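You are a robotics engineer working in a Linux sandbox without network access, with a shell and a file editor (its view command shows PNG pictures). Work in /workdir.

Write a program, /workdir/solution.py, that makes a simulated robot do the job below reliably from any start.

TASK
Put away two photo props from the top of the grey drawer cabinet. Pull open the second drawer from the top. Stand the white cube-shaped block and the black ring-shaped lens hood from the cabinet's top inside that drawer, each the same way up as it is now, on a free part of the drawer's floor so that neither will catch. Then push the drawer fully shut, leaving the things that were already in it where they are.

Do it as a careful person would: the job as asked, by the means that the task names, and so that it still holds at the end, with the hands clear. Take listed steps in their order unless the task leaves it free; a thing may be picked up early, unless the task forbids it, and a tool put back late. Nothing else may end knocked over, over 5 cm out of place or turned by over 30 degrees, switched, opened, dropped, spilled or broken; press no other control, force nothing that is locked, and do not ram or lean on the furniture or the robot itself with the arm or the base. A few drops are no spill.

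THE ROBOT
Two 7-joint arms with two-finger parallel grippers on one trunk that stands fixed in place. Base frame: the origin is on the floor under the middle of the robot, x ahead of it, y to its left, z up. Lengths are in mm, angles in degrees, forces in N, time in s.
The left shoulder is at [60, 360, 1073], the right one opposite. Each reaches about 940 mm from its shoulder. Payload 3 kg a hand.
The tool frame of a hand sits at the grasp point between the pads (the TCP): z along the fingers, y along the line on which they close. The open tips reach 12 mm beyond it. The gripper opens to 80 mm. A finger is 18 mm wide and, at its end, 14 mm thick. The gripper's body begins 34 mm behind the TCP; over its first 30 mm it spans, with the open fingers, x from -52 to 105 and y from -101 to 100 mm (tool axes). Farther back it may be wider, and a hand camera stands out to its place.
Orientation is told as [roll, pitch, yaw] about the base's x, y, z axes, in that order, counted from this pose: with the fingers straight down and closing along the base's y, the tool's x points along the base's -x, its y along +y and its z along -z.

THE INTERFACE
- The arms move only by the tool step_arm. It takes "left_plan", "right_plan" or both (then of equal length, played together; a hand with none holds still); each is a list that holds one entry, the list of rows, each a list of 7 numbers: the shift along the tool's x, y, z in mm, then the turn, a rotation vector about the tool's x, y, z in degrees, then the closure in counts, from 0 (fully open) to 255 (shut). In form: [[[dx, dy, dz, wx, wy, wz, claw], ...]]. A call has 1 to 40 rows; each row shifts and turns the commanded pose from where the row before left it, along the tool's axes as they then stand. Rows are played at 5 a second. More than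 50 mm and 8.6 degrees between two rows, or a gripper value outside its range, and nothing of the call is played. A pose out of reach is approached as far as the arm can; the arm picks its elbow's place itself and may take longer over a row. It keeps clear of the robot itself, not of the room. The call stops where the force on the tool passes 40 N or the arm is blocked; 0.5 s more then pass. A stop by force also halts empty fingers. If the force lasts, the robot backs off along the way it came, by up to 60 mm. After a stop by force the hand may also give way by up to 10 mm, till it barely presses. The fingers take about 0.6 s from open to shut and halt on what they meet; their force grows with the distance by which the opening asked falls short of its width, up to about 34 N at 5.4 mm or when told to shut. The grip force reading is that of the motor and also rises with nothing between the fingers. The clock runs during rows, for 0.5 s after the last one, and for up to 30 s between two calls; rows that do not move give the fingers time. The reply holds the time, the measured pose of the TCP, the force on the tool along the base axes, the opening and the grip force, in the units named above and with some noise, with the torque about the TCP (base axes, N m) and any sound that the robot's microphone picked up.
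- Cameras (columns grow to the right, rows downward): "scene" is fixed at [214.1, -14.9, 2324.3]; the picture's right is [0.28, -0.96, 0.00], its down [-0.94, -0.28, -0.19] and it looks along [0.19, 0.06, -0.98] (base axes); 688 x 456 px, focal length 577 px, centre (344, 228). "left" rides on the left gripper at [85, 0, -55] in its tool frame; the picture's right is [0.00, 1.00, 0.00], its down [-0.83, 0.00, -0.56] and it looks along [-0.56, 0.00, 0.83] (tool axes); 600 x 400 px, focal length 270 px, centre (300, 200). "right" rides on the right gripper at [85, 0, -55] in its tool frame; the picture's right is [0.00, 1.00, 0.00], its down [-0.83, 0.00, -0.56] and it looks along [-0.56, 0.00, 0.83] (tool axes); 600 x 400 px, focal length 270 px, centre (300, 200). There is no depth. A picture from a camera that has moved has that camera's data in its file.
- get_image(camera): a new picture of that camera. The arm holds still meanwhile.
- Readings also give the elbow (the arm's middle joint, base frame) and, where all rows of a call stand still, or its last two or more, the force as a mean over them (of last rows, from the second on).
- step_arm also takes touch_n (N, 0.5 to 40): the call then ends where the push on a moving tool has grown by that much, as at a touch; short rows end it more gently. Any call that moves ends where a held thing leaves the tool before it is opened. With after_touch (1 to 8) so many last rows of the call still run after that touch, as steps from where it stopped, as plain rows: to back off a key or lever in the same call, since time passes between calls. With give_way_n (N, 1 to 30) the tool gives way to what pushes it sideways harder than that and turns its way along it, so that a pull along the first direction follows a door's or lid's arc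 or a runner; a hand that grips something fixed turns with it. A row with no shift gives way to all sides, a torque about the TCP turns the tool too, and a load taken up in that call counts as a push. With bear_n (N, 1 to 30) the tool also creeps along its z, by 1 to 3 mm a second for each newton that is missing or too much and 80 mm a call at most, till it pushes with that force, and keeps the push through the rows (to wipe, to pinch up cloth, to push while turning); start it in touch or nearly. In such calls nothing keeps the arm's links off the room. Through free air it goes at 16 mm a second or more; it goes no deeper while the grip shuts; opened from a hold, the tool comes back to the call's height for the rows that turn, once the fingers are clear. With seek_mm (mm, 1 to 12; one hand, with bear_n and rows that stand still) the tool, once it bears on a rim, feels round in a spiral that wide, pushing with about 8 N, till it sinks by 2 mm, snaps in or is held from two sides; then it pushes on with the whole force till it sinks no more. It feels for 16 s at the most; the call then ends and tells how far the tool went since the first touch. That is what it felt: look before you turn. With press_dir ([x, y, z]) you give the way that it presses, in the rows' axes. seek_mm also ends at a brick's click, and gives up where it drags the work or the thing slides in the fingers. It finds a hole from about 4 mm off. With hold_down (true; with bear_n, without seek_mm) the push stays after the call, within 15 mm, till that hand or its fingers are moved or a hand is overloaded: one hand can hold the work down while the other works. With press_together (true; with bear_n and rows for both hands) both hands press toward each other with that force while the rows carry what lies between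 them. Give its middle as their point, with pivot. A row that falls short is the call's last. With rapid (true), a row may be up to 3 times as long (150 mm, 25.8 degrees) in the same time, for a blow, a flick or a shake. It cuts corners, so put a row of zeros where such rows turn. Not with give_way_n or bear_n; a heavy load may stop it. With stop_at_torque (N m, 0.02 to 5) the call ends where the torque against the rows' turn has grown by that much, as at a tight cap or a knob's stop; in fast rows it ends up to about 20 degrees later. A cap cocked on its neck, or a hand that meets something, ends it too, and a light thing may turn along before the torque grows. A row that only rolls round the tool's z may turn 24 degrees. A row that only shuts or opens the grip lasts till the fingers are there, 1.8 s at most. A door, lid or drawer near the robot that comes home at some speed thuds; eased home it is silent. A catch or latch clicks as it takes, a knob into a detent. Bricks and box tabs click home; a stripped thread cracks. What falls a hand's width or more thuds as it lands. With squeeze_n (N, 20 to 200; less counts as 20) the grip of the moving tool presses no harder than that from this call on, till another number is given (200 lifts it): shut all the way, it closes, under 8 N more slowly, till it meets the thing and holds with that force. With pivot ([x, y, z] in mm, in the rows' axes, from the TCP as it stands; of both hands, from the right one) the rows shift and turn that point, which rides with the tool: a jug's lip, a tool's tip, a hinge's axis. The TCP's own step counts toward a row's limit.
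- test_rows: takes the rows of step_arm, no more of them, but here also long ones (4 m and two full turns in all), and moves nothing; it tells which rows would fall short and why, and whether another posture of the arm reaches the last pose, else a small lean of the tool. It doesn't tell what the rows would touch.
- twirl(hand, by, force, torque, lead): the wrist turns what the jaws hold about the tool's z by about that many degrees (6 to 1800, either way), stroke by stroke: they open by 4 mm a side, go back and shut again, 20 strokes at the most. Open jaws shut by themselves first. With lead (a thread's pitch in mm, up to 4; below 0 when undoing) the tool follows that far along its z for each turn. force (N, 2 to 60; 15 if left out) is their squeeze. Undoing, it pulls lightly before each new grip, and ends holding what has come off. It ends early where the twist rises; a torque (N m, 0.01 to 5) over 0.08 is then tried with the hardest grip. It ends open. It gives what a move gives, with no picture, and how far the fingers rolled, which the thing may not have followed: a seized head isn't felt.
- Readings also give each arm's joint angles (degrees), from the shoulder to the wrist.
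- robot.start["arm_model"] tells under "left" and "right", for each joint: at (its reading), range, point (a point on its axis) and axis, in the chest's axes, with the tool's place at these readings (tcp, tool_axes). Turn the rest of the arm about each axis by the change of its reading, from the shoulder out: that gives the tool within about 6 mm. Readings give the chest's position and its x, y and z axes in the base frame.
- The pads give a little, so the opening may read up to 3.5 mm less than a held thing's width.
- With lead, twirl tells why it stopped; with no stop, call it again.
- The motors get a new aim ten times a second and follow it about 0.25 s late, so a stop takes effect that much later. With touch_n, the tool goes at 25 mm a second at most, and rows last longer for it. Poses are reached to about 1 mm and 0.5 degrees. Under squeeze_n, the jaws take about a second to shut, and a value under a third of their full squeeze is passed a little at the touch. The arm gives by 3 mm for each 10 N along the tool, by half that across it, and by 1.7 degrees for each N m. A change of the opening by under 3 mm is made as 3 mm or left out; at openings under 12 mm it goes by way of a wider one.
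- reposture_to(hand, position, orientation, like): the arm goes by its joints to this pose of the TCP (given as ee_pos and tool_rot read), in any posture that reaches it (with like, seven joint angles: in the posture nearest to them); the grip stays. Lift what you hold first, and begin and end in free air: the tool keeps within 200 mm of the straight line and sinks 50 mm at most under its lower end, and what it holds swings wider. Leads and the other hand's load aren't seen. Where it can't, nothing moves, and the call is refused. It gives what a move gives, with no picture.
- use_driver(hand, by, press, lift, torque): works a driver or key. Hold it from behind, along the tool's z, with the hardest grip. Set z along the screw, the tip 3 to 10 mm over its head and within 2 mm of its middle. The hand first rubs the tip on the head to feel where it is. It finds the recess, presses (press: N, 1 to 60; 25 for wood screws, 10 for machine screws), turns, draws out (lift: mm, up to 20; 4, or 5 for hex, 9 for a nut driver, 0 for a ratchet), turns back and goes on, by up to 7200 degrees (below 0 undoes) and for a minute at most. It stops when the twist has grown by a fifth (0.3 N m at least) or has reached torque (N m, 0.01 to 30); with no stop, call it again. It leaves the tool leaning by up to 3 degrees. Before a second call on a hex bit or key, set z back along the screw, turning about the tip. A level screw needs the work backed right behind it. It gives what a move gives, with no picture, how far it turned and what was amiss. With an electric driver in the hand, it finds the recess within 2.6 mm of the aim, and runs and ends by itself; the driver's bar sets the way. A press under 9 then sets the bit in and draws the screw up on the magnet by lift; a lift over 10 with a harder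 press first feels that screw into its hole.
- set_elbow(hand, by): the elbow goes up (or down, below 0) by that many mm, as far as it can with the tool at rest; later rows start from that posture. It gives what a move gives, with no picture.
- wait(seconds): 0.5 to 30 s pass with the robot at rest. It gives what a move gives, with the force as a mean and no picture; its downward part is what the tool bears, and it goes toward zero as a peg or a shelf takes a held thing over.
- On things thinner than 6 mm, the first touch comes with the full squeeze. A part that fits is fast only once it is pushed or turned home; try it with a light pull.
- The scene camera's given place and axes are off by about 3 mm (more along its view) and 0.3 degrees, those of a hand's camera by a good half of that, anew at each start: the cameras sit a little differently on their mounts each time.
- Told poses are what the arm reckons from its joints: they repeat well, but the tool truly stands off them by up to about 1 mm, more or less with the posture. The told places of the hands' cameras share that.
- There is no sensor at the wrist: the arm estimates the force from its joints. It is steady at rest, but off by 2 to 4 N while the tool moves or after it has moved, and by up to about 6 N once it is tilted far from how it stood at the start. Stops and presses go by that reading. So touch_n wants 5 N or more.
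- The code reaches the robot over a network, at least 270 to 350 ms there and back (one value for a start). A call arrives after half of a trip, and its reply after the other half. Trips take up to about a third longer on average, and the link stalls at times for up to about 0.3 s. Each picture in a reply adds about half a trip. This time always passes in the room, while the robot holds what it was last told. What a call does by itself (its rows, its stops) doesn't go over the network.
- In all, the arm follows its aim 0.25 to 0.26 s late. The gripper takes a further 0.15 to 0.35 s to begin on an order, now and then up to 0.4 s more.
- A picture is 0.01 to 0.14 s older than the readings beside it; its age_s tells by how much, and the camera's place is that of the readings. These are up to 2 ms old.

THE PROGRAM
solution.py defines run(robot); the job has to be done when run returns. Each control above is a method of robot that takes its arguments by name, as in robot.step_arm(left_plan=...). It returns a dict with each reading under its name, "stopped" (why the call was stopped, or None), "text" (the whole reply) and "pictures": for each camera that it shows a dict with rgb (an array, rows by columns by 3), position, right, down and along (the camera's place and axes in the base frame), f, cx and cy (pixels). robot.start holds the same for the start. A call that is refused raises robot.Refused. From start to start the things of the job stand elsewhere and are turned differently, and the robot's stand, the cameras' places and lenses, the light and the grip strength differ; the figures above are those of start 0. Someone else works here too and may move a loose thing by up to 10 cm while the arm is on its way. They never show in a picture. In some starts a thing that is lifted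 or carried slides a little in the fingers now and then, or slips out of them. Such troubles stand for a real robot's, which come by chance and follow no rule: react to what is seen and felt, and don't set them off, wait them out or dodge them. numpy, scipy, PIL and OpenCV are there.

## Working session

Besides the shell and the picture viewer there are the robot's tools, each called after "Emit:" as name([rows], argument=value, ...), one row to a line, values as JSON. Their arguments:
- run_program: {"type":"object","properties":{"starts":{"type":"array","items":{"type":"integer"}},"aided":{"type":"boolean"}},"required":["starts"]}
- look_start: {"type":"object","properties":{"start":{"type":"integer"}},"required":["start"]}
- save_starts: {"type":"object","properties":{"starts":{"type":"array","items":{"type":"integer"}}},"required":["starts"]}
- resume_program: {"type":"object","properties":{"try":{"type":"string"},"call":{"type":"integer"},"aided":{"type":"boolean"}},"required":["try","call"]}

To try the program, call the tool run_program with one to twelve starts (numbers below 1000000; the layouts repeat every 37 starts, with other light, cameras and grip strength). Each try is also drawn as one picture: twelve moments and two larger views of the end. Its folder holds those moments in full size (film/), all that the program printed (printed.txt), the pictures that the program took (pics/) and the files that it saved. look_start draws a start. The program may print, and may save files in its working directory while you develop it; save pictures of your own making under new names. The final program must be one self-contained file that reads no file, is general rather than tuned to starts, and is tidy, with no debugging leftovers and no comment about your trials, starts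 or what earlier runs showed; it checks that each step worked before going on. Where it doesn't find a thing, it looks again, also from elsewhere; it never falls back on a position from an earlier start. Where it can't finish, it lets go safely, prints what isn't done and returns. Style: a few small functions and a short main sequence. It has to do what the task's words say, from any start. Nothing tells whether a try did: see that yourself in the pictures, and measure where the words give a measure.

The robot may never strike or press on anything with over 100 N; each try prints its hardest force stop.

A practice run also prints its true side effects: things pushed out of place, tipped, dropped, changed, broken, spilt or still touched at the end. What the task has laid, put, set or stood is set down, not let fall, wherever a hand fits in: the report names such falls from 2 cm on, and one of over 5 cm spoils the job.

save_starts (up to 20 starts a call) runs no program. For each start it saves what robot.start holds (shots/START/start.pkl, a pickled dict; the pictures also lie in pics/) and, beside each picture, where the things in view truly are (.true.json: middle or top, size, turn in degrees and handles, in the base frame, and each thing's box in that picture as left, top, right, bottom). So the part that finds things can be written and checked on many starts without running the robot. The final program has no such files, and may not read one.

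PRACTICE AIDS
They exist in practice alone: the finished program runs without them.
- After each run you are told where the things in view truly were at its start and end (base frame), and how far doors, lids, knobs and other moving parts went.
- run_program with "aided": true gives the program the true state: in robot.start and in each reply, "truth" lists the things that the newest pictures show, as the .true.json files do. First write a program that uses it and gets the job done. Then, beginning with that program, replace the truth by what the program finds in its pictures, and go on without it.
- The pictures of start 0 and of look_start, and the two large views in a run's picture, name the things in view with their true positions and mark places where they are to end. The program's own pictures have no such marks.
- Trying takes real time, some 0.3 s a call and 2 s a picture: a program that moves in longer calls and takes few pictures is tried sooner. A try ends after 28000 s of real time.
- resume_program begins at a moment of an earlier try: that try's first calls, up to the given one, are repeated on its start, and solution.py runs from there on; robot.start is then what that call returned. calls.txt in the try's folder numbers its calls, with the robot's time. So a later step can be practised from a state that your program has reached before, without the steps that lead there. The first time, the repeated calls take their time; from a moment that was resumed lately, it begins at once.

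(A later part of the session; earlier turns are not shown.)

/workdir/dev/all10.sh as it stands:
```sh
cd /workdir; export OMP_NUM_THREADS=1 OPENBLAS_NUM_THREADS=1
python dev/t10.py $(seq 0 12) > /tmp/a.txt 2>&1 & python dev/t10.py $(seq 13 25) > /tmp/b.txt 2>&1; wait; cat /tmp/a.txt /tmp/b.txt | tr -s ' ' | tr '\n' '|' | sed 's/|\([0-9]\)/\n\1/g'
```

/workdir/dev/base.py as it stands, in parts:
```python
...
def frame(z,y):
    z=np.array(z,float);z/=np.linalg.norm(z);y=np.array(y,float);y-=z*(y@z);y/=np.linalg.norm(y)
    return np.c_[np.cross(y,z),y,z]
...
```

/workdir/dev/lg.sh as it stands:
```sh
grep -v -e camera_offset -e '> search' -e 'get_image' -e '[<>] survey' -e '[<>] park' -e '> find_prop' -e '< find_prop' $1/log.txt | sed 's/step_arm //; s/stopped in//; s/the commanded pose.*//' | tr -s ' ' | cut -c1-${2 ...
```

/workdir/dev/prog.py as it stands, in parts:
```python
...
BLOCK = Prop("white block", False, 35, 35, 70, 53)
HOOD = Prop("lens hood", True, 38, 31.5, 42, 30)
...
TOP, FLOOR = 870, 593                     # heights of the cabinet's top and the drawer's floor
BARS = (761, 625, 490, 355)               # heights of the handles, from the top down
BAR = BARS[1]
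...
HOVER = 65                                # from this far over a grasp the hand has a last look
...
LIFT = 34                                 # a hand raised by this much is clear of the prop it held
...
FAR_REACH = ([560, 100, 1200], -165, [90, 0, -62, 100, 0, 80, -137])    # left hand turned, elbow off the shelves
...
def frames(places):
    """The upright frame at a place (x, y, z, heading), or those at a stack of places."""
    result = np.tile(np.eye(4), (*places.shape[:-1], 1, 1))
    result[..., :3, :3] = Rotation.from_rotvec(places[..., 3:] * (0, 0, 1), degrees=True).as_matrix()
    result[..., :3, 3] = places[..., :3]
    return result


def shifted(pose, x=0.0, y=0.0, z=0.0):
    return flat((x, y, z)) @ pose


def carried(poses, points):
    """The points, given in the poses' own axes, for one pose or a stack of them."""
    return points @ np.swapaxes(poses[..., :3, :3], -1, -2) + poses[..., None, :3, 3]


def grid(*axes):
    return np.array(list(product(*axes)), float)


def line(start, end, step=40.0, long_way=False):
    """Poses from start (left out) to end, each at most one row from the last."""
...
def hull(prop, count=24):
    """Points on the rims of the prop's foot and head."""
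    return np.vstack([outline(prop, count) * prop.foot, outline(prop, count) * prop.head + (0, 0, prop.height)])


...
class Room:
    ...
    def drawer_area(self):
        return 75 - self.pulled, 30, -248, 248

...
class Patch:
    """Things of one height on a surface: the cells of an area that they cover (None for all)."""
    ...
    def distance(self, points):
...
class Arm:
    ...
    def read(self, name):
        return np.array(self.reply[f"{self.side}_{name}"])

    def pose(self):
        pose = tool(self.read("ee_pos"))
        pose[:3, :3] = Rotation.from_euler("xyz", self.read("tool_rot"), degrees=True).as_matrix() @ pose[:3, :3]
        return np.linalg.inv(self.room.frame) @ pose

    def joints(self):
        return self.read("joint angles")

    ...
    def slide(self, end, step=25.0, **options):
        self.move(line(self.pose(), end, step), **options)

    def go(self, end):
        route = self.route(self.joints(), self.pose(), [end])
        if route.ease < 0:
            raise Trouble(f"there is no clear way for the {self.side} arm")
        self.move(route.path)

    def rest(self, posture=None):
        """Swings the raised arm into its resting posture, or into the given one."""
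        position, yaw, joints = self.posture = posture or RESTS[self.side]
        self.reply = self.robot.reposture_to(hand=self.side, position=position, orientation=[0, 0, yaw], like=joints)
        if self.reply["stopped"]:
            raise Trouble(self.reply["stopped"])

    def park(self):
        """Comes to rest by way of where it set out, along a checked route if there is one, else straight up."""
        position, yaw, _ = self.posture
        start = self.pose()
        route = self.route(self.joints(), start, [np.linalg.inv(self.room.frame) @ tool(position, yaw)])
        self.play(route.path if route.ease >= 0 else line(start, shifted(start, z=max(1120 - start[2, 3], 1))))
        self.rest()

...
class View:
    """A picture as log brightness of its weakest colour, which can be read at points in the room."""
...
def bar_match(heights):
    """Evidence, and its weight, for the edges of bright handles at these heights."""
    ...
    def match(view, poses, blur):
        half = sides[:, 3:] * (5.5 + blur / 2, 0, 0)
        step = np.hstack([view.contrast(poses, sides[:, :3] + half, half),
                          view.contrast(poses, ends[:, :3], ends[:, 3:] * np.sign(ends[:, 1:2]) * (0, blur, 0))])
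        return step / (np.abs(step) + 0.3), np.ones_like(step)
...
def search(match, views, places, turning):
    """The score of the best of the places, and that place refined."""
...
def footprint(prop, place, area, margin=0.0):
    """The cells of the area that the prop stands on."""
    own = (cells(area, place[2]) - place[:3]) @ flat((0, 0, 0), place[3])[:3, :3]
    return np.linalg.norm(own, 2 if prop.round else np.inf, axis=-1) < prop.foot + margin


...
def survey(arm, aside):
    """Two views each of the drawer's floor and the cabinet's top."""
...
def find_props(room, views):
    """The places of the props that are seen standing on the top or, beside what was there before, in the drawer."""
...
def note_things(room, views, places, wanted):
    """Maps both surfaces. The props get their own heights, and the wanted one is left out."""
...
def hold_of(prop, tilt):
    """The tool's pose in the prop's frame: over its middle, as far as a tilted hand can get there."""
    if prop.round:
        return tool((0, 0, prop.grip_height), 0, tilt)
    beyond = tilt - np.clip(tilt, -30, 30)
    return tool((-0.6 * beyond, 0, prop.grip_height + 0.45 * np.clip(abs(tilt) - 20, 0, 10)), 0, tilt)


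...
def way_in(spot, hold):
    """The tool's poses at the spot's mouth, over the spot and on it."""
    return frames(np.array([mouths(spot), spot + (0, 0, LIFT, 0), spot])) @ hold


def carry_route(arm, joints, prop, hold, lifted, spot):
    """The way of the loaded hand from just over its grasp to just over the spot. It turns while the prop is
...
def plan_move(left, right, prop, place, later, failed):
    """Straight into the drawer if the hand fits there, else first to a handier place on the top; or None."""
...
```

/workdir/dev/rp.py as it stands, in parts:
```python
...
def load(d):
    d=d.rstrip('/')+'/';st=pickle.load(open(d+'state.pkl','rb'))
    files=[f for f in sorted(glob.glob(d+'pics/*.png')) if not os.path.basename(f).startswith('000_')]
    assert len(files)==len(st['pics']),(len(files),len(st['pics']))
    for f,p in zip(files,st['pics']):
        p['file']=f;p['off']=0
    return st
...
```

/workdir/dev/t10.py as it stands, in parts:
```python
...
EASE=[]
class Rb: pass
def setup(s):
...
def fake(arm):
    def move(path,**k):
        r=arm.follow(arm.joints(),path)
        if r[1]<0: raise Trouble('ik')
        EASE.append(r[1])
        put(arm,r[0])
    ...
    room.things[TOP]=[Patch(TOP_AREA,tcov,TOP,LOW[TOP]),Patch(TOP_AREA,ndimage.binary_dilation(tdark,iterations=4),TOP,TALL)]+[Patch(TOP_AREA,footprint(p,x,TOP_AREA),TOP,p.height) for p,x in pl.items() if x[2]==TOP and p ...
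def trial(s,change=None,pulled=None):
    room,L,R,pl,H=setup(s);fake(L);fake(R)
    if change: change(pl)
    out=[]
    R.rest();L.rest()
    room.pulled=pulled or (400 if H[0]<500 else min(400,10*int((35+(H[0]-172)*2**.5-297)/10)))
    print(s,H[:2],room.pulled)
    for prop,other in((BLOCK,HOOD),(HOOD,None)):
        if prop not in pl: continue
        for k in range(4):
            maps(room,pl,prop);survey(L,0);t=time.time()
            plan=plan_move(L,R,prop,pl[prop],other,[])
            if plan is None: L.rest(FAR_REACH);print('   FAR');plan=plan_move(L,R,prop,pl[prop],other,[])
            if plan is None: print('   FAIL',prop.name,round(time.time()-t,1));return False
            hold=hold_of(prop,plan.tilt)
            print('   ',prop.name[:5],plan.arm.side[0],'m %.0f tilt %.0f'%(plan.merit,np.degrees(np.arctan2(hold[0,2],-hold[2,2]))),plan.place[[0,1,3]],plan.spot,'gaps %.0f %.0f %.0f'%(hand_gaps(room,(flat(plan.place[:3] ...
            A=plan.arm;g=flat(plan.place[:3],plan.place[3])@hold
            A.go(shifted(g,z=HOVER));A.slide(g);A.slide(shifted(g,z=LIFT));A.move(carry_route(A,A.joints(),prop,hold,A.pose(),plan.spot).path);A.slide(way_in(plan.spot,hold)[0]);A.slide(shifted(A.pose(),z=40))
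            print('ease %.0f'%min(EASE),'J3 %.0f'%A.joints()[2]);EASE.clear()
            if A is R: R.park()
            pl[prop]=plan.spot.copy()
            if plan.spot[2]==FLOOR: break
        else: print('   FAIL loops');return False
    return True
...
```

View /tmp/chk.png

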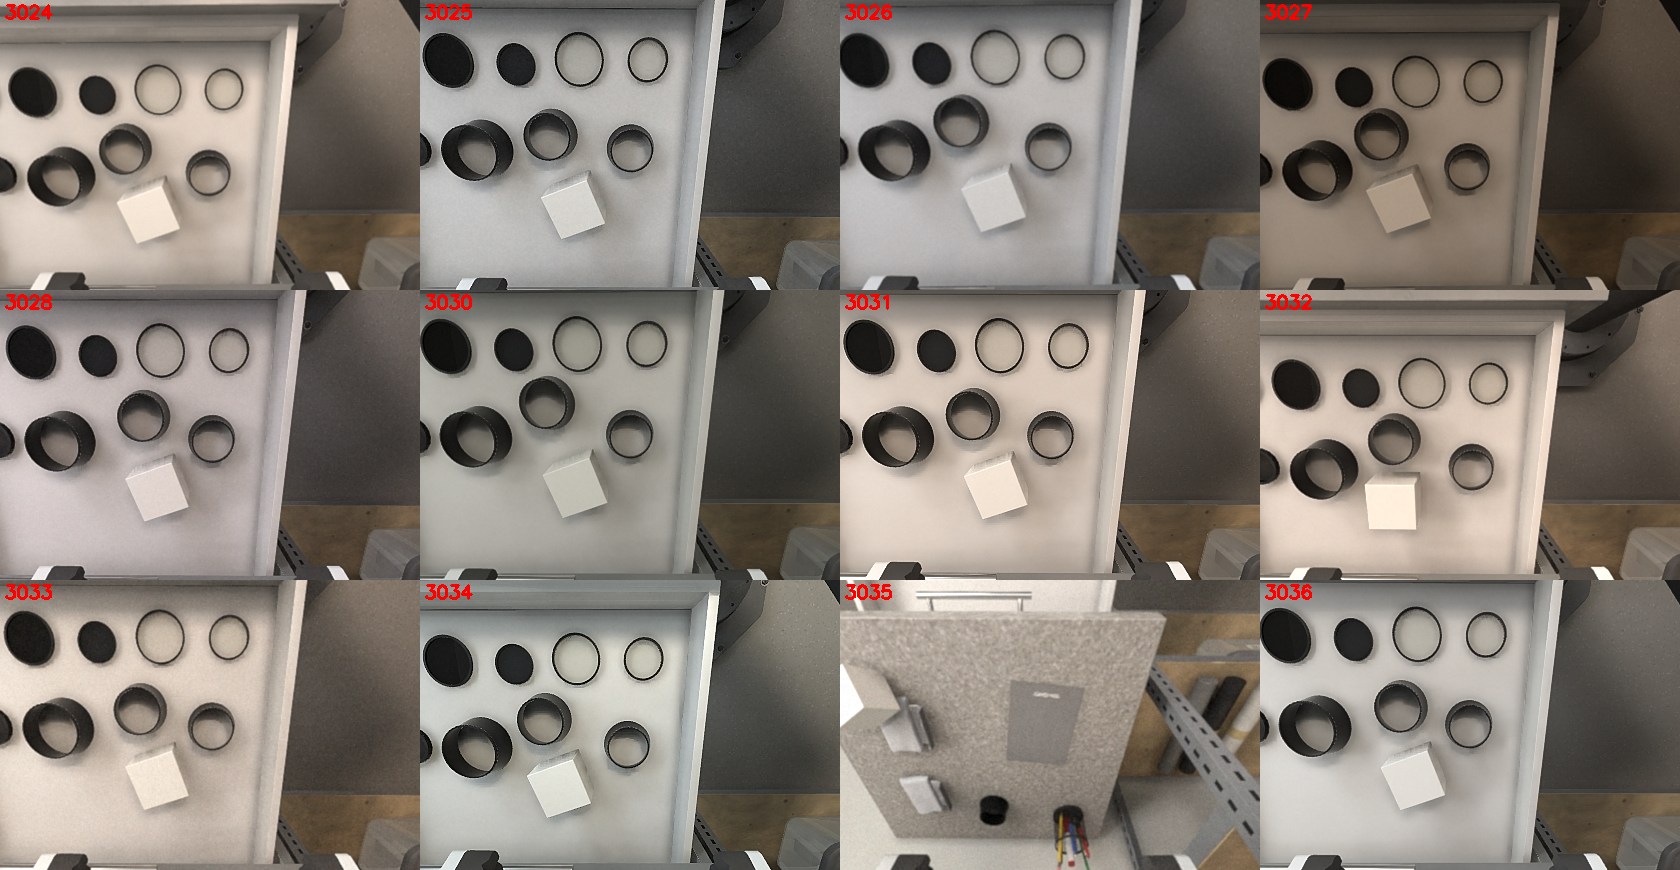

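View /tmp/s.png

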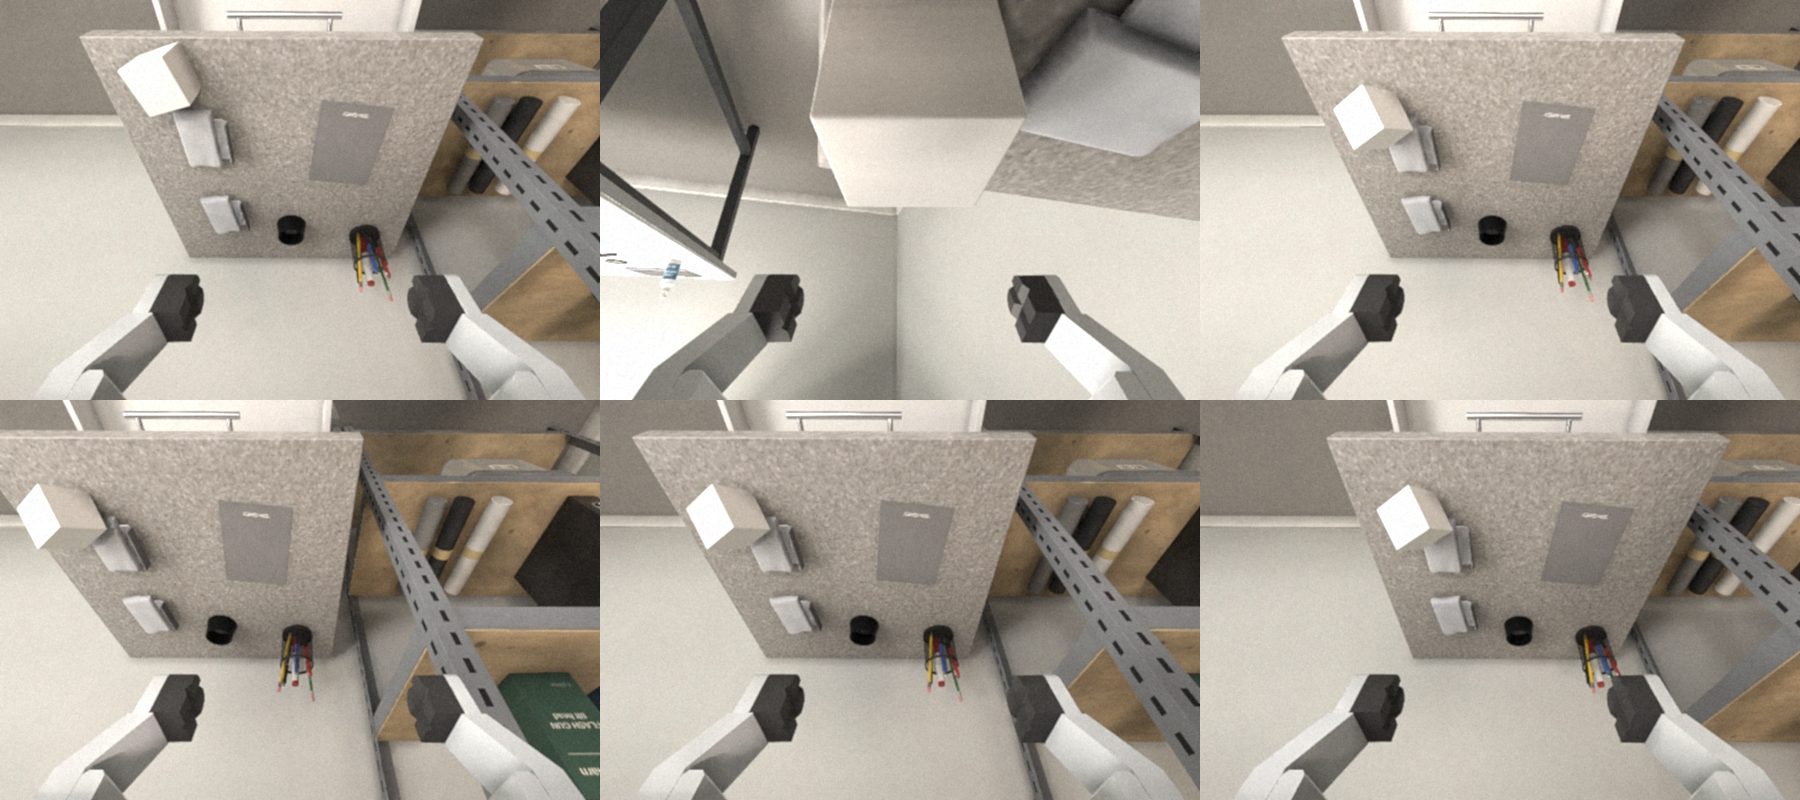

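```bash
cd /workdir; python - <<'E'
p='dev/t10.py';s=open(p).read()
s=s.replace("A.move(carry_route(A,A.joints(),prop,hold,A.pose(),plan.spot).path);","z0=A.pose()[2,3];cp=carry_route(A,A.joints(),prop,hold,A.pose(),plan.spot).path;ov=over(room,prop,hold,A.pose(),cp);A.move(cp);")
s=s.replace("print('ease %.0f'%min(EASE),","print('      rise %.0f over %.0f'%(cp[:,2,3].max()-z0,ov),'ease %.0f'%min(EASE),")
s=s.replace("def trial(","""def over(room,prop,hold,start,path):
    # length of the way (mm) on which the prop hangs over something on the top
    fine=np.vstack([line(a,b,5) for a,b in zip([start,*path[:-1]],path)])@np.linalg.inv(hold)
    pts=carried(fine,hull(prop));pts[...,2]=TOP+1
    g=np.min([p.distance(pts) for p in room.things[TOP]],0).min(1)
    step=np.r_[0,np.linalg.norm(np.diff(fine[:,:2,3],axis=0),axis=1)]
    return step[(g<1)&(fine[:,0,3]>0)].sum()
def trial(""")
open(p,'w').write(s)
E
(OMP_NUM_THREADS=1 python dev/t10.py $(seq 0 18) > /tmp/a.txt 2>&1 &  OMP_NUM_THREADS=1 python dev/t10.py $(seq 19 36) > /tmp/b.txt 2>&1; wait); cat /tmp/a.txt /tmp/b.txt > /tmp/v10.txt
cat > dev/sum10.py <<'E'
import sys,re
L=open(sys.argv[1]).read().split('\n');s=None
for i,l in enumerate(L):
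    if re.match(r'\d',l): s=l.split()[0]
    m=re.search(r'rise (\S+) over (\S+)',l)
    if m and (float(m.group(1))>1 or float(m.group(2))>0): print(s,L[i-1].strip()[:110],'|',l.strip())
    if 'FAIL' in l or 'EXC' in l: print(s,l)
E
python dev/sum10.py /tmp/v10.txt
```

```text
0 white l m 152 tilt 0 [ 43.8 198.  286. ] [-73.  42. 593.   0.] gaps 40 27 15 cpu 7.6 | rise 33 over 13 ease 30 J3 -40
0 lens  l m 123 tilt -20 [361.3  17.7 165. ] [-181.   62.  593.  -40.] gaps 16 21 11 cpu 3.4 | rise 33 over 10 ease 30 J3 -37
1 white l m 120 tilt 30 [  58.  -176.8  286. ] [-73.  92. 593.  20.] gaps 3 29 17 cpu 4.1 | rise 0 over 36 ease 20 J3 -53
1 lens  l m 100 tilt -30 [432.7   7.1 150. ] [-175.   62.  593. -100.] gaps 16 25 4 cpu 0.9 | rise 33 over 10 ease 14 J3 -33
2 lens  l m 141 tilt -10 [283.5  -9.2 195. ] [-175.   52.  593.   40.] gaps 16 31 12 cpu 4.2 | rise 33 over 19 ease 26 J3 -47
3 white l m 111 tilt 30 [  42.4 -127.3  255. ] [-67.  32. 593. -20.] gaps 13 29 17 cpu 1.7 | rise 0 over 115 ease 11 J3 -49
3 lens  l m 118 tilt -20 [196.6 -15.6 135. ] [-169.   52.  593. -180.] gaps 16 29 8 cpu 2.0 | rise 33 over 30 ease 19 J3 -28
4 lens  l m 145 tilt 0 [ 47.4 -75.7 180. ] [-169.   72.  593.   40.] gaps 17 25 13 cpu 2.6 | rise 0 over 95 ease 26 J3 -53
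5 white l m 153 tilt 0 [ 43.1  38.9 239. ] [-73.  92. 593.  20.] gaps 31 29 14 cpu 6.6 | rise 33 over 3 ease 22 J3 -47
5 lens  l m 123 tilt -20 [347.9  50.9 165. ] [-169.   52.  593. -180.] gaps 16 30 8 cpu 3.6 | rise 33 over 30 ease 22 J3 -27
6 white l m 147 tilt 0 [ 52.3 121.6 353. ] [-73.  42. 593.   0.] gaps 40 27 15 cpu 10.9 | rise 33 over 9 ease 22 J3 -27
6 lens  l m 79 tilt -30 [420. -17. 135.] [-187.   62.  593.  -40.] gaps 16 13 7 cpu 0.9 | rise 33 over 0 ease 9 J3 -33
7 lens  l m 141 tilt 0 [340.8 137.2 330. ] [-169.   72.  593.   40.] gaps 17 25 13 cpu 3.4 | rise 33 over 0 ease 21 J3 -41
8 lens  l m 105 tilt -30 [411.5  52.3 150. ] [-175.   62.  593. -100.] gaps 11 25 4 cpu 1.0 | rise 33 over 10 ease 23 J3 -32
9 lens  l m 125 tilt -20 [357.1  46.  195. ] [-181.   52.  593.   40.] gaps 16 24 10 cpu 4.3 | rise 33 over 15 ease 22 J3 -38
10 white l m 142 tilt 10 [  43.8 -132.9  281. ] [-73.  92. 593.  20.] gaps 11 29 16 cpu 5.7 | rise 0 over 143 ease 25 J3 -41
10 lens  l m 135 tilt 0 [360.6 137.2 345. ] [-169.   72.  593.   40.] gaps 17 25 13 cpu 3.2 | rise 33 over 0 ease 19 J3 -37
11 lens  l m 141 tilt -10 [292.7  -8.5 165. ] [-175.   52.  593.   40.] gaps 16 31 12 cpu 4.1 | rise 33 over 19 ease 28 J3 -48
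12 white l m 137 tilt 0 [ 58.7 -10.6 320. ] [-73.  92. 593.  20.] gaps 5 29 14 cpu 8.4 | rise 33 over 9 ease 26 J3 -33
12 lens  l m 149 tilt 0 [305. 105. 285.] [-169.   72.  593.   40.] gaps 17 25 13 cpu 4.5 | rise 33 over 0 ease 27 J3 -45
13 white l m 33 tilt 46 [ 134.4 -264.5  286. ] [255.  30. 870. 256.] gaps 6 34 14 cpu 1.8 | rise 33 over 159 ease 18 J3 6
13 white l m 152 tilt 0 [255.  30. 256.] [-73.  92. 593.  20.] gaps 37 29 14 cpu 7.6 | rise 33 over 83 ease 27 J3 -46
13 lens  l m 149 tilt 0 [142.8 -12.7 285. ] [-169.   72.  593.   40.] gaps 17 25 13 cpu 4.6 | rise 33 over 0 ease 27 J3 -43
14 white l m 113 tilt 30 [  62.2 -230.5  278. ] [-73.  92. 593.  20.] gaps 15 29 17 cpu 2.2 | rise 33 over 40 ease 13 J3 -52
14 lens  l m 111 tilt -30 [403.8  -3.5 150. ] [-175.   62.  593. -100.] gaps 16 25 4 cpu 2.3 | rise 33 over 10 ease 25 J3 -30
15 white l m 151 tilt 0 [ 46.  195.9 339. ] [-73.  42. 593.   0.] gaps 40 27 15 cpu 8.7 | rise 33 over 9 ease 27 J3 -31
15 lens  l m 133 tilt -10 [368.4 130.8 255. ] [-175.   62.  593.  -40.] gaps 16 25 11 cpu 3.3 | rise 33 over 10 ease 19 J3 -38
16 lens  l m 131 tilt -10 [207.9  -7.1 135. ] [-175.   62.  593. -180.] gaps 16 25 12 cpu 3.1 | rise 33 over 0 ease 14 J3 -27
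17 white l m 147 tilt 0 [75.7 -4.9 10. ] [-73.  32. 593. -20.] gaps 40 28 13 cpu 10.7 | rise 33 over 31 ease 22 J3 -22
17 lens  l m 144 tilt 0 [338.  147.1 330. ] [-181.   42.  593.  -20.] gaps 17 24 12 cpu 4.5 | rise 33 over 30 ease 25 J3 -33
18 white l m 124 tilt 30 [  59.4 -189.5  292. ] [-73.  92. 593.  20.] gaps 3 29 17 cpu 2.3 | rise 0 over 17 ease 26 J3 -51
18 lens  l m 137 tilt -10 [204.4 -41.7 135. ] [-175.   52.  593.   40.] gaps 13 31 12 cpu 3.7 | rise 33 over 19 ease 27 J3 -49
19 lens  l m 110 tilt -30 [286.4 -27.6 135. ] [-175.   62.  593. -100.] gaps 16 25 4 cpu 1.1 | rise 33 over 10 ease 24 J3 -31
20 white l m 93 tilt 20 [ 65.1 -21.2  15. ] [-47.  52. 593.   0.] gaps 28 30 12 cpu 1.5 | rise 33 over 5 ease 7 J3 -24
20 lens  l m 123 tilt 0 [292.    3.5 285. ] [-143.   52.  593.    0.] gaps 17 14 11 cpu 3.5 | rise 33 over 25 ease 24 J3 -36
21 white l m 102 tilt 30 [  68.6 -164.8  272. ] [-41.  82. 593.  20.] gaps 5 31 11 cpu 1.7 | rise 33 over 53 ease 21 J3 -56
21 lens  l m 69 tilt -30 [436.3 -26.2 150. ] [-119.   52.  593. -180.] gaps 16 10 6 cpu 0.7 | rise 33 over 15 ease 10 J3 -34
22 white l m 149 tilt 0 [ 40.3 -58.7 273. ] [-73.  92. 593.  20.] gaps 16 29 14 cpu 7.9 | rise 33 over 61 ease 30 J3 -41
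22 lens  l m 106 tilt -30 [359.9  -6.4 150. ] [-175.   62.  593. -100.] gaps 16 25 4 cpu 0.9 | rise 33 over 10 ease 20 J3 -33
23 lens  l m 146 tilt 0 [205.1 -11.3 270. ] [-169.   72.  593.   40.] gaps 17 25 13 cpu 4.0 | rise 33 over 0 ease 22 J3 -44
24 lens  l m 144 tilt 0 [206.5  -8.5 270. ] [-169.   72.  593.   40.] gaps 17 25 13 cpu 4.1 | rise 33 over 0 ease 22 J3 -45
25 white l m 70 tilt -46 [ 182.4 -253.1  154. ] [155.  30. 870. 184.] gaps 9 94 43 cpu 1.9 | rise 33 over 173 ease 20 J3 -44
25 white l m 96 tilt 20 [155.  30. 364.] [-53.  72. 593.  20.] gaps 31 36 15 cpu 1.9 | rise 33 over 0 ease 3 J3 -31
25 lens  l m 79 tilt 20 [426.4  19.1 330. ] [-143.   42.  593.    0.] gaps 16 13 8 cpu 1.2 | rise 33 over 25 ease 7 J3 -36
26 white l m 136 tilt 30 [243.2 -31.1 340. ] [-61.  42. 593.   0.] gaps 25 34 27 cpu 2.0 | rise 33 over 5 ease 14 J3 -39
26 lens  l m 150 tilt 0 [305. 155. 255.] [-157.   62.  593.  -40.] gaps 17 25 13 cpu 5.8 | rise 33 over 9 ease 14 J3 -38
27 lens  l m 127 tilt 10 [384.7  59.4 315. ] [-181.   52.  593.  160.] gaps 16 24 9 cpu 3.9 | rise 33 over 15 ease 22 J3 -3
28 white l m 120 tilt 30 [  52.3 -158.4  297. ] [-73.  92. 593.  20.] gaps 4 29 17 cpu 2.0 | rise 33 over 109 ease 14 J3 -48
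28 lens  l m 113 tilt -30 [282.8 -15.6 135. ] [-169.   52.  593. -180.] gaps 16 30 6 cpu 2.1 | rise 33 over 30 ease 14 J3 -28
29 lens  l m 134 tilt -10 [276.5   2.1 150. ] [-175.   52.  593.   40.] gaps 16 31 12 cpu 3.5 | rise 33 over 19 ease 22 J3 -47
30 lens  l m 122 tilt -20 [335.9 -10.6 165. ] [-175.   52.  593. -100.] gaps 16 29 6 cpu 3.4 | rise 33 over 24 ease 28 J3 -33
31 white l m 114 tilt 30 [  42.4 -189.5  313. ] [-73.  92. 593.  20.] gaps 6 29 17 cpu 2.2 | rise 33 over 170 ease 18 J3 -44
31 lens  l m 107 tilt -30 [340.8  24.  150. ] [-175.   62.  593. -100.] gaps 16 25 4 cpu 1.0 | rise 33 over 10 ease 21 J3 -31
32    EXC Trouble('no viewpoint is in reach')
33 lens  l m 117 tilt -20 [354.3  27.6 150. ] [-175.   52.  593. -100.] gaps 16 29 6 cpu 1.9 | rise 33 over 24 ease 21 J3 -36
34 white l m 151 tilt 0 [ 36.1  23.3 278. ] [-73.  92. 593.  20.] gaps 18 29 14 cpu 7.2 | rise 33 over 8 ease 30 J3 -41
34 lens  l m 134 tilt 0 [337.3 105.4 285. ] [-169.   72.  593.   40.] gaps 17 25 13 cpu 4.5 | rise 33 over 0 ease 18 J3 -44
35 lens  l m 101 tilt 10 [305. 105.  60.] [-181.   52.  593.  160.] gaps 16 24 9 cpu 7.1 | rise 33 over 15 ease 1 J3 15
36 white l m 125 tilt 30 [  48.1 -207.9  295. ] [-73.  92. 593.  20.] gaps 8 29 17 cpu 3.1 | rise 0 over 191 ease 20 J3 -50
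36 lens  l m 142 tilt -10 [ 77.1 -27.6 315. ] [-175.   52.  593.   40.] gaps 16 31 12 cpu 4.4 | rise 33 over 19 ease 28 J3 -33
```

```bash
cd /workdir; python - <<'E'
import sys;sys.path.insert(0,'dev')
from t10 import *
cv2.imwrite('/tmp/map.png',cv2.resize((tcov*120+tdark*120).astype(np.uint8),None,fx=2,fy=2,interpolation=0))
E
cat dev/t35.py; python dev/t35.py runs/028_start* runs/029_start* | cut -c1-200
```

```text
# how high were the carries?
import sys,re;sys.path.insert(0,'dev')
from rp import *
import t10
for d in sys.argv[1:]:
    try: st=load(d)
    except Exception as e: continue
    s=int(d.split('start')[1])%37;S=pickle.load(open(f'shots/{s}/start.pkl','rb'))
    class Rb:start=S
    text=open(d+'/log.txt').read().split('> survey')[1:];out=[]
    room=Room()
    for P,t in zip(surveys(st),text):
        m=re.search(r'> take Plan\(m=\S+ (\w+) tilt=(\S+) place=\[(.*?)\] spot=\[(.*?)\]\) (.*)',t)
        if not m: continue
        room.frame=P[0]['frame'];room.pulled=P[0]['pulled']
        V=[view(p) for p in P];views={FLOOR:V[:2],TOP:V[2:]}
        fp=re.search(r'< find_props \{(.*)\}',t).group(1)
        places={p:np.array(re.search(p.name+r':\[(.*?)\]',fp).group(1).split(),float) for p in PROPS if p.name in fp}
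        prop=BLOCK if 'block' in m.group(5) else HOOD
        note_things(room,views,places,prop)
        la=re.search(r'< look_again \[(.*?)\]',t)
        if not la: continue
        place=np.array(la.group(1).split(),float);spot=np.array(m.group(4).split(),float);hold=hold_of(prop,float(m.group(2)))
        A=Arm(Rb(),m.group(1),room);A.follow=lambda j,p:(j,20.)
        lifted=shifted(frames(place)@hold,z=LIFT)
        r=carry_route(A,np.zeros(7),prop,hold,lifted,spot)
        rise=r.path[:,2,3].max()-lifted[2,3] if r.path is not None else -1
        out.append('%s(%.0f,%.0f)>%s +%.0f'%(prop.name[0],*place[:2],'D' if spot[2]<700 else 'T',rise))
    print(d[5:],' | '.join(out))
028_start1002 w(41,-126)>D +0 | l(195,-13)>D +0
028_start1004 w(42,39)>D +0 | w(57,97)>D +0 | l(346,54)>D +0
028_start1025 w(244,-30)>D +0 | l(414,92)>T +0 | l(305,156)>D +0
028_start1026 w(146,-27)>D +0 | w(148,-25)>D +0 | l(384,61)>D +0
028_start1027 w(53,-156)>T +33 | w(78,3)>D +0 | l(283,-13)>D +0
028_start1028 w(49,134)>D +0 | w(61,129)>D +0 | l(278,2)>D +0
028_start1029 w(58,68)>D +0 | l(336,-9)>D +0
028_start1030 w(41,-187)>T +0
028_start1032 w(177,-11)>D +0 | l(353,27)>D +0
028_start1033 w(36,24)>D +0 | l(337,106)>D +0
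028_start1034 w(188,-16)>D +0 | l(422,16)>T +0 | l(231,54)>D +0
028_start1035 w(46,-208)>T +33 | w(80,104)>D +0 | l(77,-28)>D +0
029_start2002 w(51,130)>D +0 | l(49,-75)>D +0
029_start2007 w(168,-23)>D +0 | l(356,50)>D +0
029_start2011 
029_start2013 w(45,198)>D +0 | l(367,133)>D +0
029_start2016 w(59,-192)>T +33 | w(80,81)>D +0 | l(204,-41)>D +0
029_start2018 w(66,-24)>D +0 | w(66,-25)>D +0 | l(292,3)>D +0
029_start2019 w(70,-166)>D +33 | l(437,-25)>D +0
029_start2022 w(65,144)>D +0 | l(207,-9)>D +0
029_start2023 w(182,-253)>T +33 | w(80,4)>D +0
029_start2026 w(51,-156)>T +33 | w(80,5)>D +0 | l(282,-13)>D +0
029_start2029 w(44,-188)>D +0 | l(341,27)>D +0
029_start2034 w(48,-208)>D +33 | l(77,-27)>D +0
```

View /tmp/map.png

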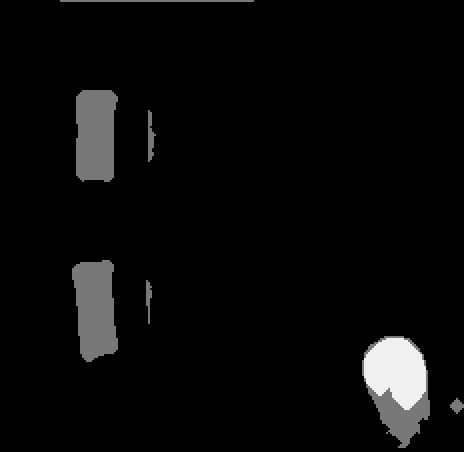

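```bash
cd /workdir; cat > dev/t40.py <<'E'
# plan the first move(s) on the real maps of unaided runs
import sys;sys.path.insert(0,'dev')
from t10 import *
for d in sys.argv[1:]:
    s=int(d.split('start')[1]);F=sorted(glob.glob(d+'/pics/*_left.png'))
    if len(F)<9: continue
    room,L,R,pl,H=setup(s%37);fake(L);fake(R);R.rest();L.rest()
    V=lambda i:View(geo.load(F[i]),room.frame)
    room.frame=room.frame@frames(search(bar_match(BARS),[V(2)],grid(np.arange(-20,21,4),(-10,0,10),[0],[0]),0.4)[1])
    room.pulled=-search(bar_match([BAR]),[V(4)],grid(np.arange(-420,-320,4),(-10,0,10),[0],[0]),0.4)[1][0]
    views={FLOOR:[V(5),V(6)],TOP:[V(7),V(8)]}
    pl=find_props(room,views);out=[]
    try:
      for prop,other in((BLOCK,HOOD),(HOOD,None)):
        first=dict(pl) if prop is BLOCK else first
        for k in range(3):
            note_things(room,views,first,prop);room.things[TOP]=[p for p in room.things[TOP] if not(prop is HOOD and p.top==TOP+70)]
            if prop is HOOD: room.things[FLOOR].append(Patch(room.drawer_area(),footprint(BLOCK,pl[BLOCK],room.drawer_area()),FLOOR,70))
            survey(L,0)
            plan=plan_move(L,R,prop,pl[prop],other,[])
            if plan is None: L.rest(FAR_REACH);plan=plan_move(L,R,prop,pl[prop],other,[])
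            if plan is None: out.append('FAIL');raise Trouble
            hold=hold_of(prop,plan.tilt);A=plan.arm;g=frames(plan.place)@hold
            A.go(shifted(g,z=HOVER));A.slide(g);A.slide(shifted(g,z=LIFT));z0=A.pose()[2,3]
            r=carry_route(A,A.joints(),prop,hold,A.pose(),plan.spot)
            out.append('%s%s t%d (%.0f,%.0f)>%s e%.0f +%.0f o%.0f'%(prop.name[0],A.side[0],plan.tilt,*plan.place[:2],'D' if plan.spot[2]==FLOOR else '(%.0f,%.0f)'%tuple(plan.spot[:2]),r.ease,r.path[:,2,3].max()-z0,over(room,prop,hold,A.pose(),r.path)))
            A.move(r.path);A.slide(way_in(plan.spot,hold)[0]);A.slide(shifted(A.pose(),z=40))
            if A is R: R.park()
            pl[prop]=plan.spot.copy()
            if plan.spot[2]==FLOOR: break
    except Trouble as e: out.append('EXC %s'%e)
    print(s,s%37,' | '.join(out),flush=True)
E
cat > dev/all40.sh <<'E'
ls -d runs/03[0-3]_start* > /tmp/dirs
(OMP_NUM_THREADS=1 python dev/t40.py $(sed -n 1~2p /tmp/dirs) > /tmp/a.txt 2>&1 &  OMP_NUM_THREADS=1 python dev/t40.py $(sed -n 2~2p /tmp/dirs) > /tmp/b.txt 2>&1; wait); sort /tmp/a.txt /tmp/b.txt > $1
E
time sh dev/all40.sh /tmp/m10.txt; cat /tmp/m10.txt
```

```text
3000 3 wl t30 (43,-127)>D e14 +0 o0 | ll t-20 (196,-14)>D e19 +0 o0
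3001 4 wl t0 (50,131)>D e30 +33 o63 | ll t0 (48,-76)>D e23 +33 o81
3002 5 wl t10 (42,39)>D e24 +0 o0 | ll t-20 (348,52)>D e21 +0 o0
3003 6 wl t0 (51,122)>D e20 +0 o0 | ll t-30 (419,-17)>D e30 +0 o0
3004 7 wl t20 (280,-31)>D e24 +0 o0 | ll t0 (341,137)>D e28 +0 o0
3005 8 wl t0 (48,74)>D e27 +0 o0 | ll t-30 (409,54)>D e15 +0 o0
3006 9 wl t0 (167,-23)>D e29 +0 o0 | ll t-10 (356,47)>D e30 +0 o0
3007 10 wl t10 (45,-134)>D e26 +0 o0 | ll t0 (360,136)>D e21 +0 o0
3008 11 wl t0 (50,114)>D e28 +0 o0 | ll t10 (294,-8)>D e27 +0 o0
3009 12 wl t0 (60,-11)>D e29 +0 o0 | ll t-46 (451,46)>(305,105) e21 +0 o0 | ll t0 (305,105)>D e28 +0 o0
3010 13 wl t46 (135,-266)>(255,30) e20 +33 o173 | wl t0 (255,30)>D e30 +33 o74 | ll t0 (145,-13)>D e30 +0 o0
3011 14 wl t30 (61,-229)>D e20 +0 o0 | ll t-30 (403,-2)>D e17 +0 o0
3012 15 wl t0 (45,197)>D e24 +0 o0 | ll t10 (368,132)>D e16 +0 o0
3013 16 wl t0 (62,153)>D e27 +0 o0 | ll t-10 (208,-7)>D e23 +0 o0
3014 17 wl t10 (76,-4)>D e29 +0 o0 | ll t0 (339,150)>D e30 +0 o0
3015 18 wl t30 (58,-190)>D e25 +33 o9 | ll t10 (205,-42)>D e25 +0 o0
3016 19 wl t0 (87,-9)>D e30 +0 o0 | ll t-30 (287,-27)>D e13 +0 o0
3017 20 wl t20 (66,-21)>D e25 +0 o0 | ll t10 (293,4)>D e25 +0 o0
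3018 21 wl t20 (69,-165)>D e26 +33 o0 | ll t30 (437,-25)>(330,30) e29 +0 o0 | ll t0 (330,30)>D e28 +0 o0
3019 22 wl t0 (41,-58)>D e30 +0 o0 | ll t-30 (359,-5)>D e6 +0 o0
3020 23 wl t10 (44,79)>D e27 +33 o0 | ll t0 (206,-10)>D e29 +0 o0
3021 24 wl t0 (65,145)>D e30 +0 o0 | ll t0 (207,-8)>D e28 +0 o0
3022 25 wl t-46 (184,-253)>(80,5) e30 +33 o159 | wl t20 (80,5)>D e4 +0 o0 | ll t20 (430,21)>D e5 +0 o0
3023 26 wl t30 (242,-30)>D e21 +0 o0 | ll t-46 (414,94)>(305,155) e30 +0 o0 | ll t0 (305,155)>D e26 +0 o0
3024 27 wl t20 (147,-26)>D e22 +0 o0 | ll t10 (386,62)>D e22 +0 o0
3025 28 wl t30 (52,-158)>D e23 +33 o23 | ll t-30 (285,-15)>D e23 +0 o0
3026 29 wl t0 (47,136)>D e28 +0 o0 | ll t-10 (276,3)>D e26 +0 o0
3027 30 wl t10 (59,70)>D e25 +0 o0 | ll t10 (335,-10)>D e23 +0 o0
3028 31 wl t30 (42,-188)>D e22 +0 o0 | ll t-30 (340,25)>D e13 +0 o0
3030 33 wl t0 (177,-10)>D e30 +0 o0 | ll t-20 (353,30)>D e29 +0 o0
3031 34 wl t0 (34,24)>D e30 +0 o0 | ll t0 (335,106)>D e28 +0 o0
3032 35 wl t20 (188,-16)>D e20 +0 o0 | ll t-46 (423,15)>(305,105) e20 +0 o0 | ll t20 (305,105)>D e17 +0 o0
3033 36 wl t30 (47,-207)>D e19 +33 o141 | ll t0 (77,-27)>D e30 +0 o0
3034 0 wl t10 (44,200)>D e28 +0 o0 | ll t10 (361,22)>D e24 +0 o0
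3035 1 wl t30 (55,-176)>D e23 +33 o4 | ll t-30 (433,7)>D e30 +0 o0
3036 2 wl t0 (119,-12)>D e30 +0 o0 | ll t-10 (283,-9)>D e30 +0 o0
real	3m58.669s
user	7m13.655s
sys	0m21.098s
```

```bash
cd /workdir; sh dev/mk.sh dev; tail -3 dev/mk.sh
```

```text
cd /workdir
if [ "$1" = dev ]; then cat dev/prog.py dev/hook.py > solution.py; else cp dev/prog.py solution.py; fi
python -m py_compile solution.py
```

Emit:
run_program(starts=[3035], aided=true)

```text
start 3035: the program ran to its end; ended at 246 s after 98 calls; force stops 0; side effects: none; picture: runs/034_start3035/film.png
truly, at the start (base frame, mm): second gear cabinet drawer middle [805.0, 310.0, 609.0], slid to 0.0 (shut 0.0, open 445.0); square display block middle [807.0, 62.0, 905.0], turned 151.0 degrees; fifty-five millimetre lens hood middle [942.0, 457.0, 891.0], turned 9.0 degrees; grey card middle [697.0, 371.0, 871.0], turned -51.0 degrees; short spare divider middle [871.0, 169.0, 887.0], turned 52.0 degrees; pencil middle [840.0, 588.0, 959.0], turned 105.0 degrees
truly, at the end (base frame, mm): second gear cabinet drawer middle [805.0, 310.0, 609.0], slid to -0.0 (shut 0.0, open 445.0)
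truly, parts that move: second gear cabinet drawer slides from 0 (shut) to 445 (open) mm: 0 at the start, 0 to 400 on the way, -0 at the end; top gear cabinet drawer slides from 0 (shut) to 445 (open) mm: 0 at the start, 0 to 0 on the way, 0 at the end; third gear cabinet drawer slides from 0 (shut) to 445 (open) mm: 0 at the start, 0 to 0 on the way, 0 at the end; bottom gear cabinet drawer slides from 0 (shut) to 445 (open) mm: 0 at the start, 0 to 0 on the way, 0 at the end
```

```bash
cd /workdir; sh dev/mk.sh; sh dev/lg.sh runs/034_start3035 | grep -A14 -m1 "> take Plan" | cut -c1-220; ls runs/032_start3035/film; sed -n 36,47p runs/032_start3035/calls.txt; sed -n 36,47p runs/034_start3035/calls.txt; python - <<'E'
import json,numpy as np,glob
for d in ('032','034'):
    f=sorted(glob.glob(f'/workdir/runs/{d}_start3035/pics/*_left.json'))[9];j=json.load(open(f));print(f,{k:j[k] for k in j if k in('position','along','right')})
E
```

```text
 > take Plan(m=123.8 left tilt=30 place=[ 56.8 -177.1 870. 284.9] spot=[-75.1 92. 593. 20. ]) white block
 #37 l 12 t 87.7 [ 58.2 -176.8 992.3] F [-0.8, 1.2, -0.3] gap 80.2 0.0 q [ 43 42 -28 83 38 33 -31] 
 > look_again left white block [ 56.8 -177.1 870. 284.9]
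 < search (0.67,[ 56.7 -176.9 870. 15.6]) cpu 0.1
 < look_again [ 56.7 -176.9 870. 285.6] cpu 0.2
 #39 l 1 t 89.3 [ 56.5 -177.1 983.7] F [0.3, -0.7, -0.7] gap 80.2 0.0 q [ 43 42 -27 84 38 32 -31] 
 #40 l 12 {'touch_n': 7} t 92.5 [ 56.8 -178.1 926.9] F [-1.4, -0.3, 0.5] gap 80.2 0.1 q [ 42 47 -25 83 43 27 -35] 
 #41 l 2 {'squeeze_n': 200} t 94.6 [ 57.1 -178. 926.3] F [-0.5, -0.3, 0.2] gap 69.9 38.6 q [ 42 47 -25 83 43 27 -35] 
 TRUE square displ [ 55.4 -177. 905. ] yaw 16.1 tilt 0
 < take pose[ 1.2 0. 56.3] cpu 0.2
 > carry left white block pose[ 1.2 0. 56.3] [-75.1 92. 593. 20. ]
 #42 l 26 t 100.6 [-74.3 93.1 684.8] F [-1.0, 1.4, -0.5] gap 69.9 39.1 q [ 92 71 -49 122 52 29 75] 
 TRUE square displ [-75.9 92.1 663. ] yaw 20.1 tilt 0
 < carry bool cpu 0.0
 > set_down left pose[ 1.2 0. 56.3] [-75.1 92. 593. 20. ]
00_0s.png
01_12s.png
02_24s.png
03_34s.png
04_52s.png
05_63s.png
06_86s.png
07_99s.png
08_113s.png
09_132s.png
10_146s.png
11_159s.png
36 75.5 s reposture_to
37 86.0 s step_arm
38 86.3 s get_image
39 87.5 s step_arm
40 90.5 s step_arm
41 92.6 s step_arm
42 95.2 s step_arm
43 97.2 s step_arm
44 99.3 s step_arm
45 102.6 s step_arm
46 104.1 s reposture_to
47 106.4 s step_arm
36 76.0 s reposture_to
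37 87.7 s step_arm
38 88.0 s get_image
39 89.3 s step_arm
40 92.5 s step_arm
41 94.6 s step_arm
42 100.6 s step_arm
43 104.1 s step_arm
44 105.7 s step_arm
45 107.9 s step_arm
46 111.1 s step_arm
47 115.9 s reposture_to
/workdir/runs/032_start3035/pics/051_left.json {'position': [717.4, 107.7, 1000.7], 'right': [0.4902, 0.8716, -0.0005], 'along': [0.7864, -0.4425, -0.4309]}
/workdir/runs/034_start3035/pics/050_left.json {'position': [720.0, 112.5, 998.9], 'right': [0.5012, 0.8653, 0.0032], 'along': [0.7795, -0.4499, -0.436]}
```

View /workdir/runs/032_start3035/film.png

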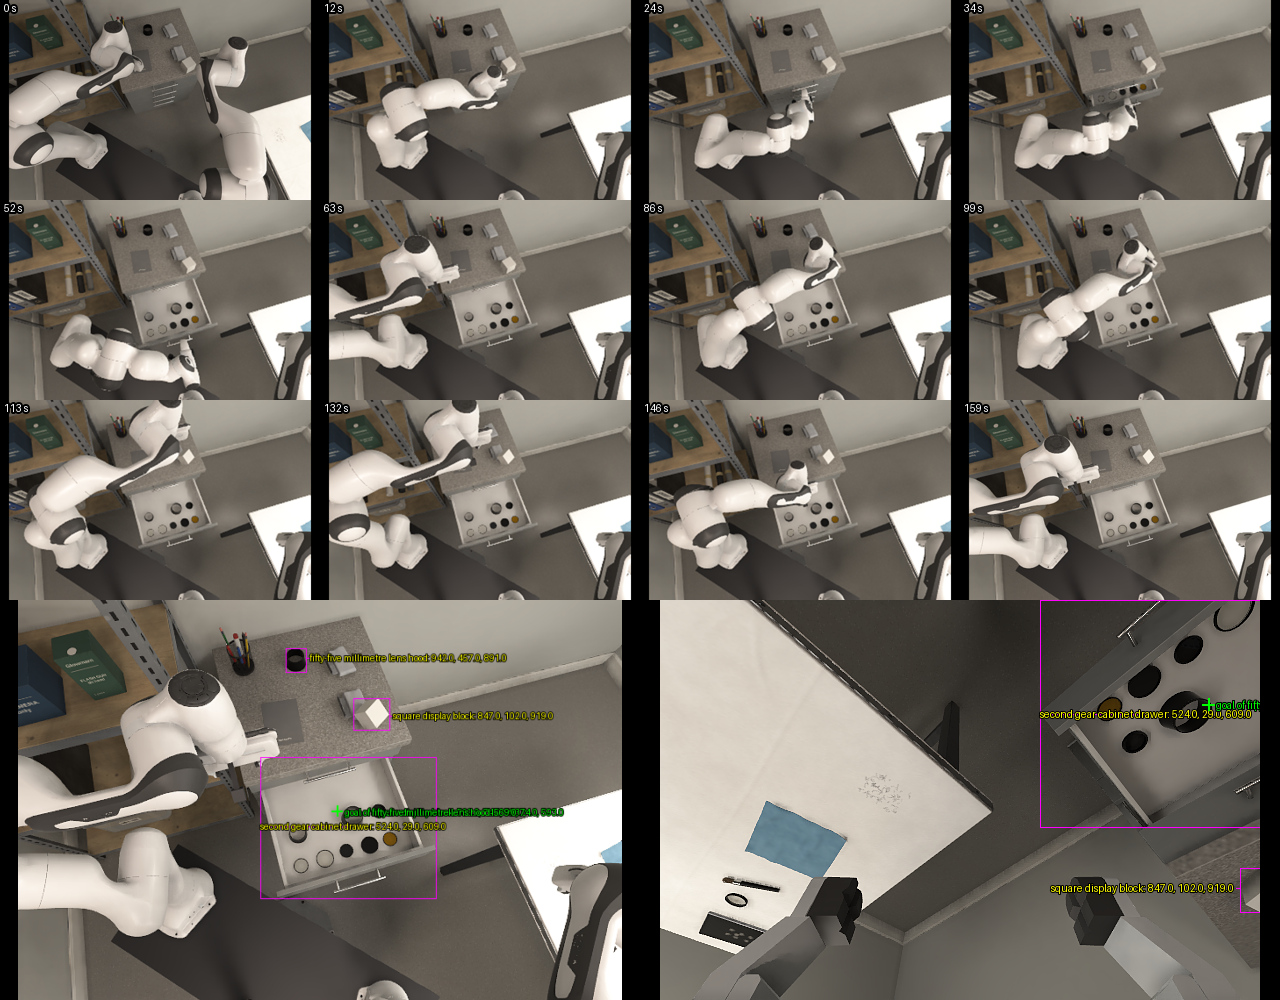

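```bash
cd /workdir; cat > solution.py <<'E'
import numpy as np
def run(robot):
    s = robot.start
    print({k: s[k] for k in s if k.startswith("left_") or k in ("stopped", "time_s")})
    r = robot.get_image(camera="left")
    r2 = robot.get_image(camera="scene")
    for x in (r, r2):
        T = x.get("truth"); T = T["things"] if isinstance(T, dict) else T
        print([t for t in T if "block" in t["name"] or "divider" in t["name"]])
E
```

```text
(no output)
```

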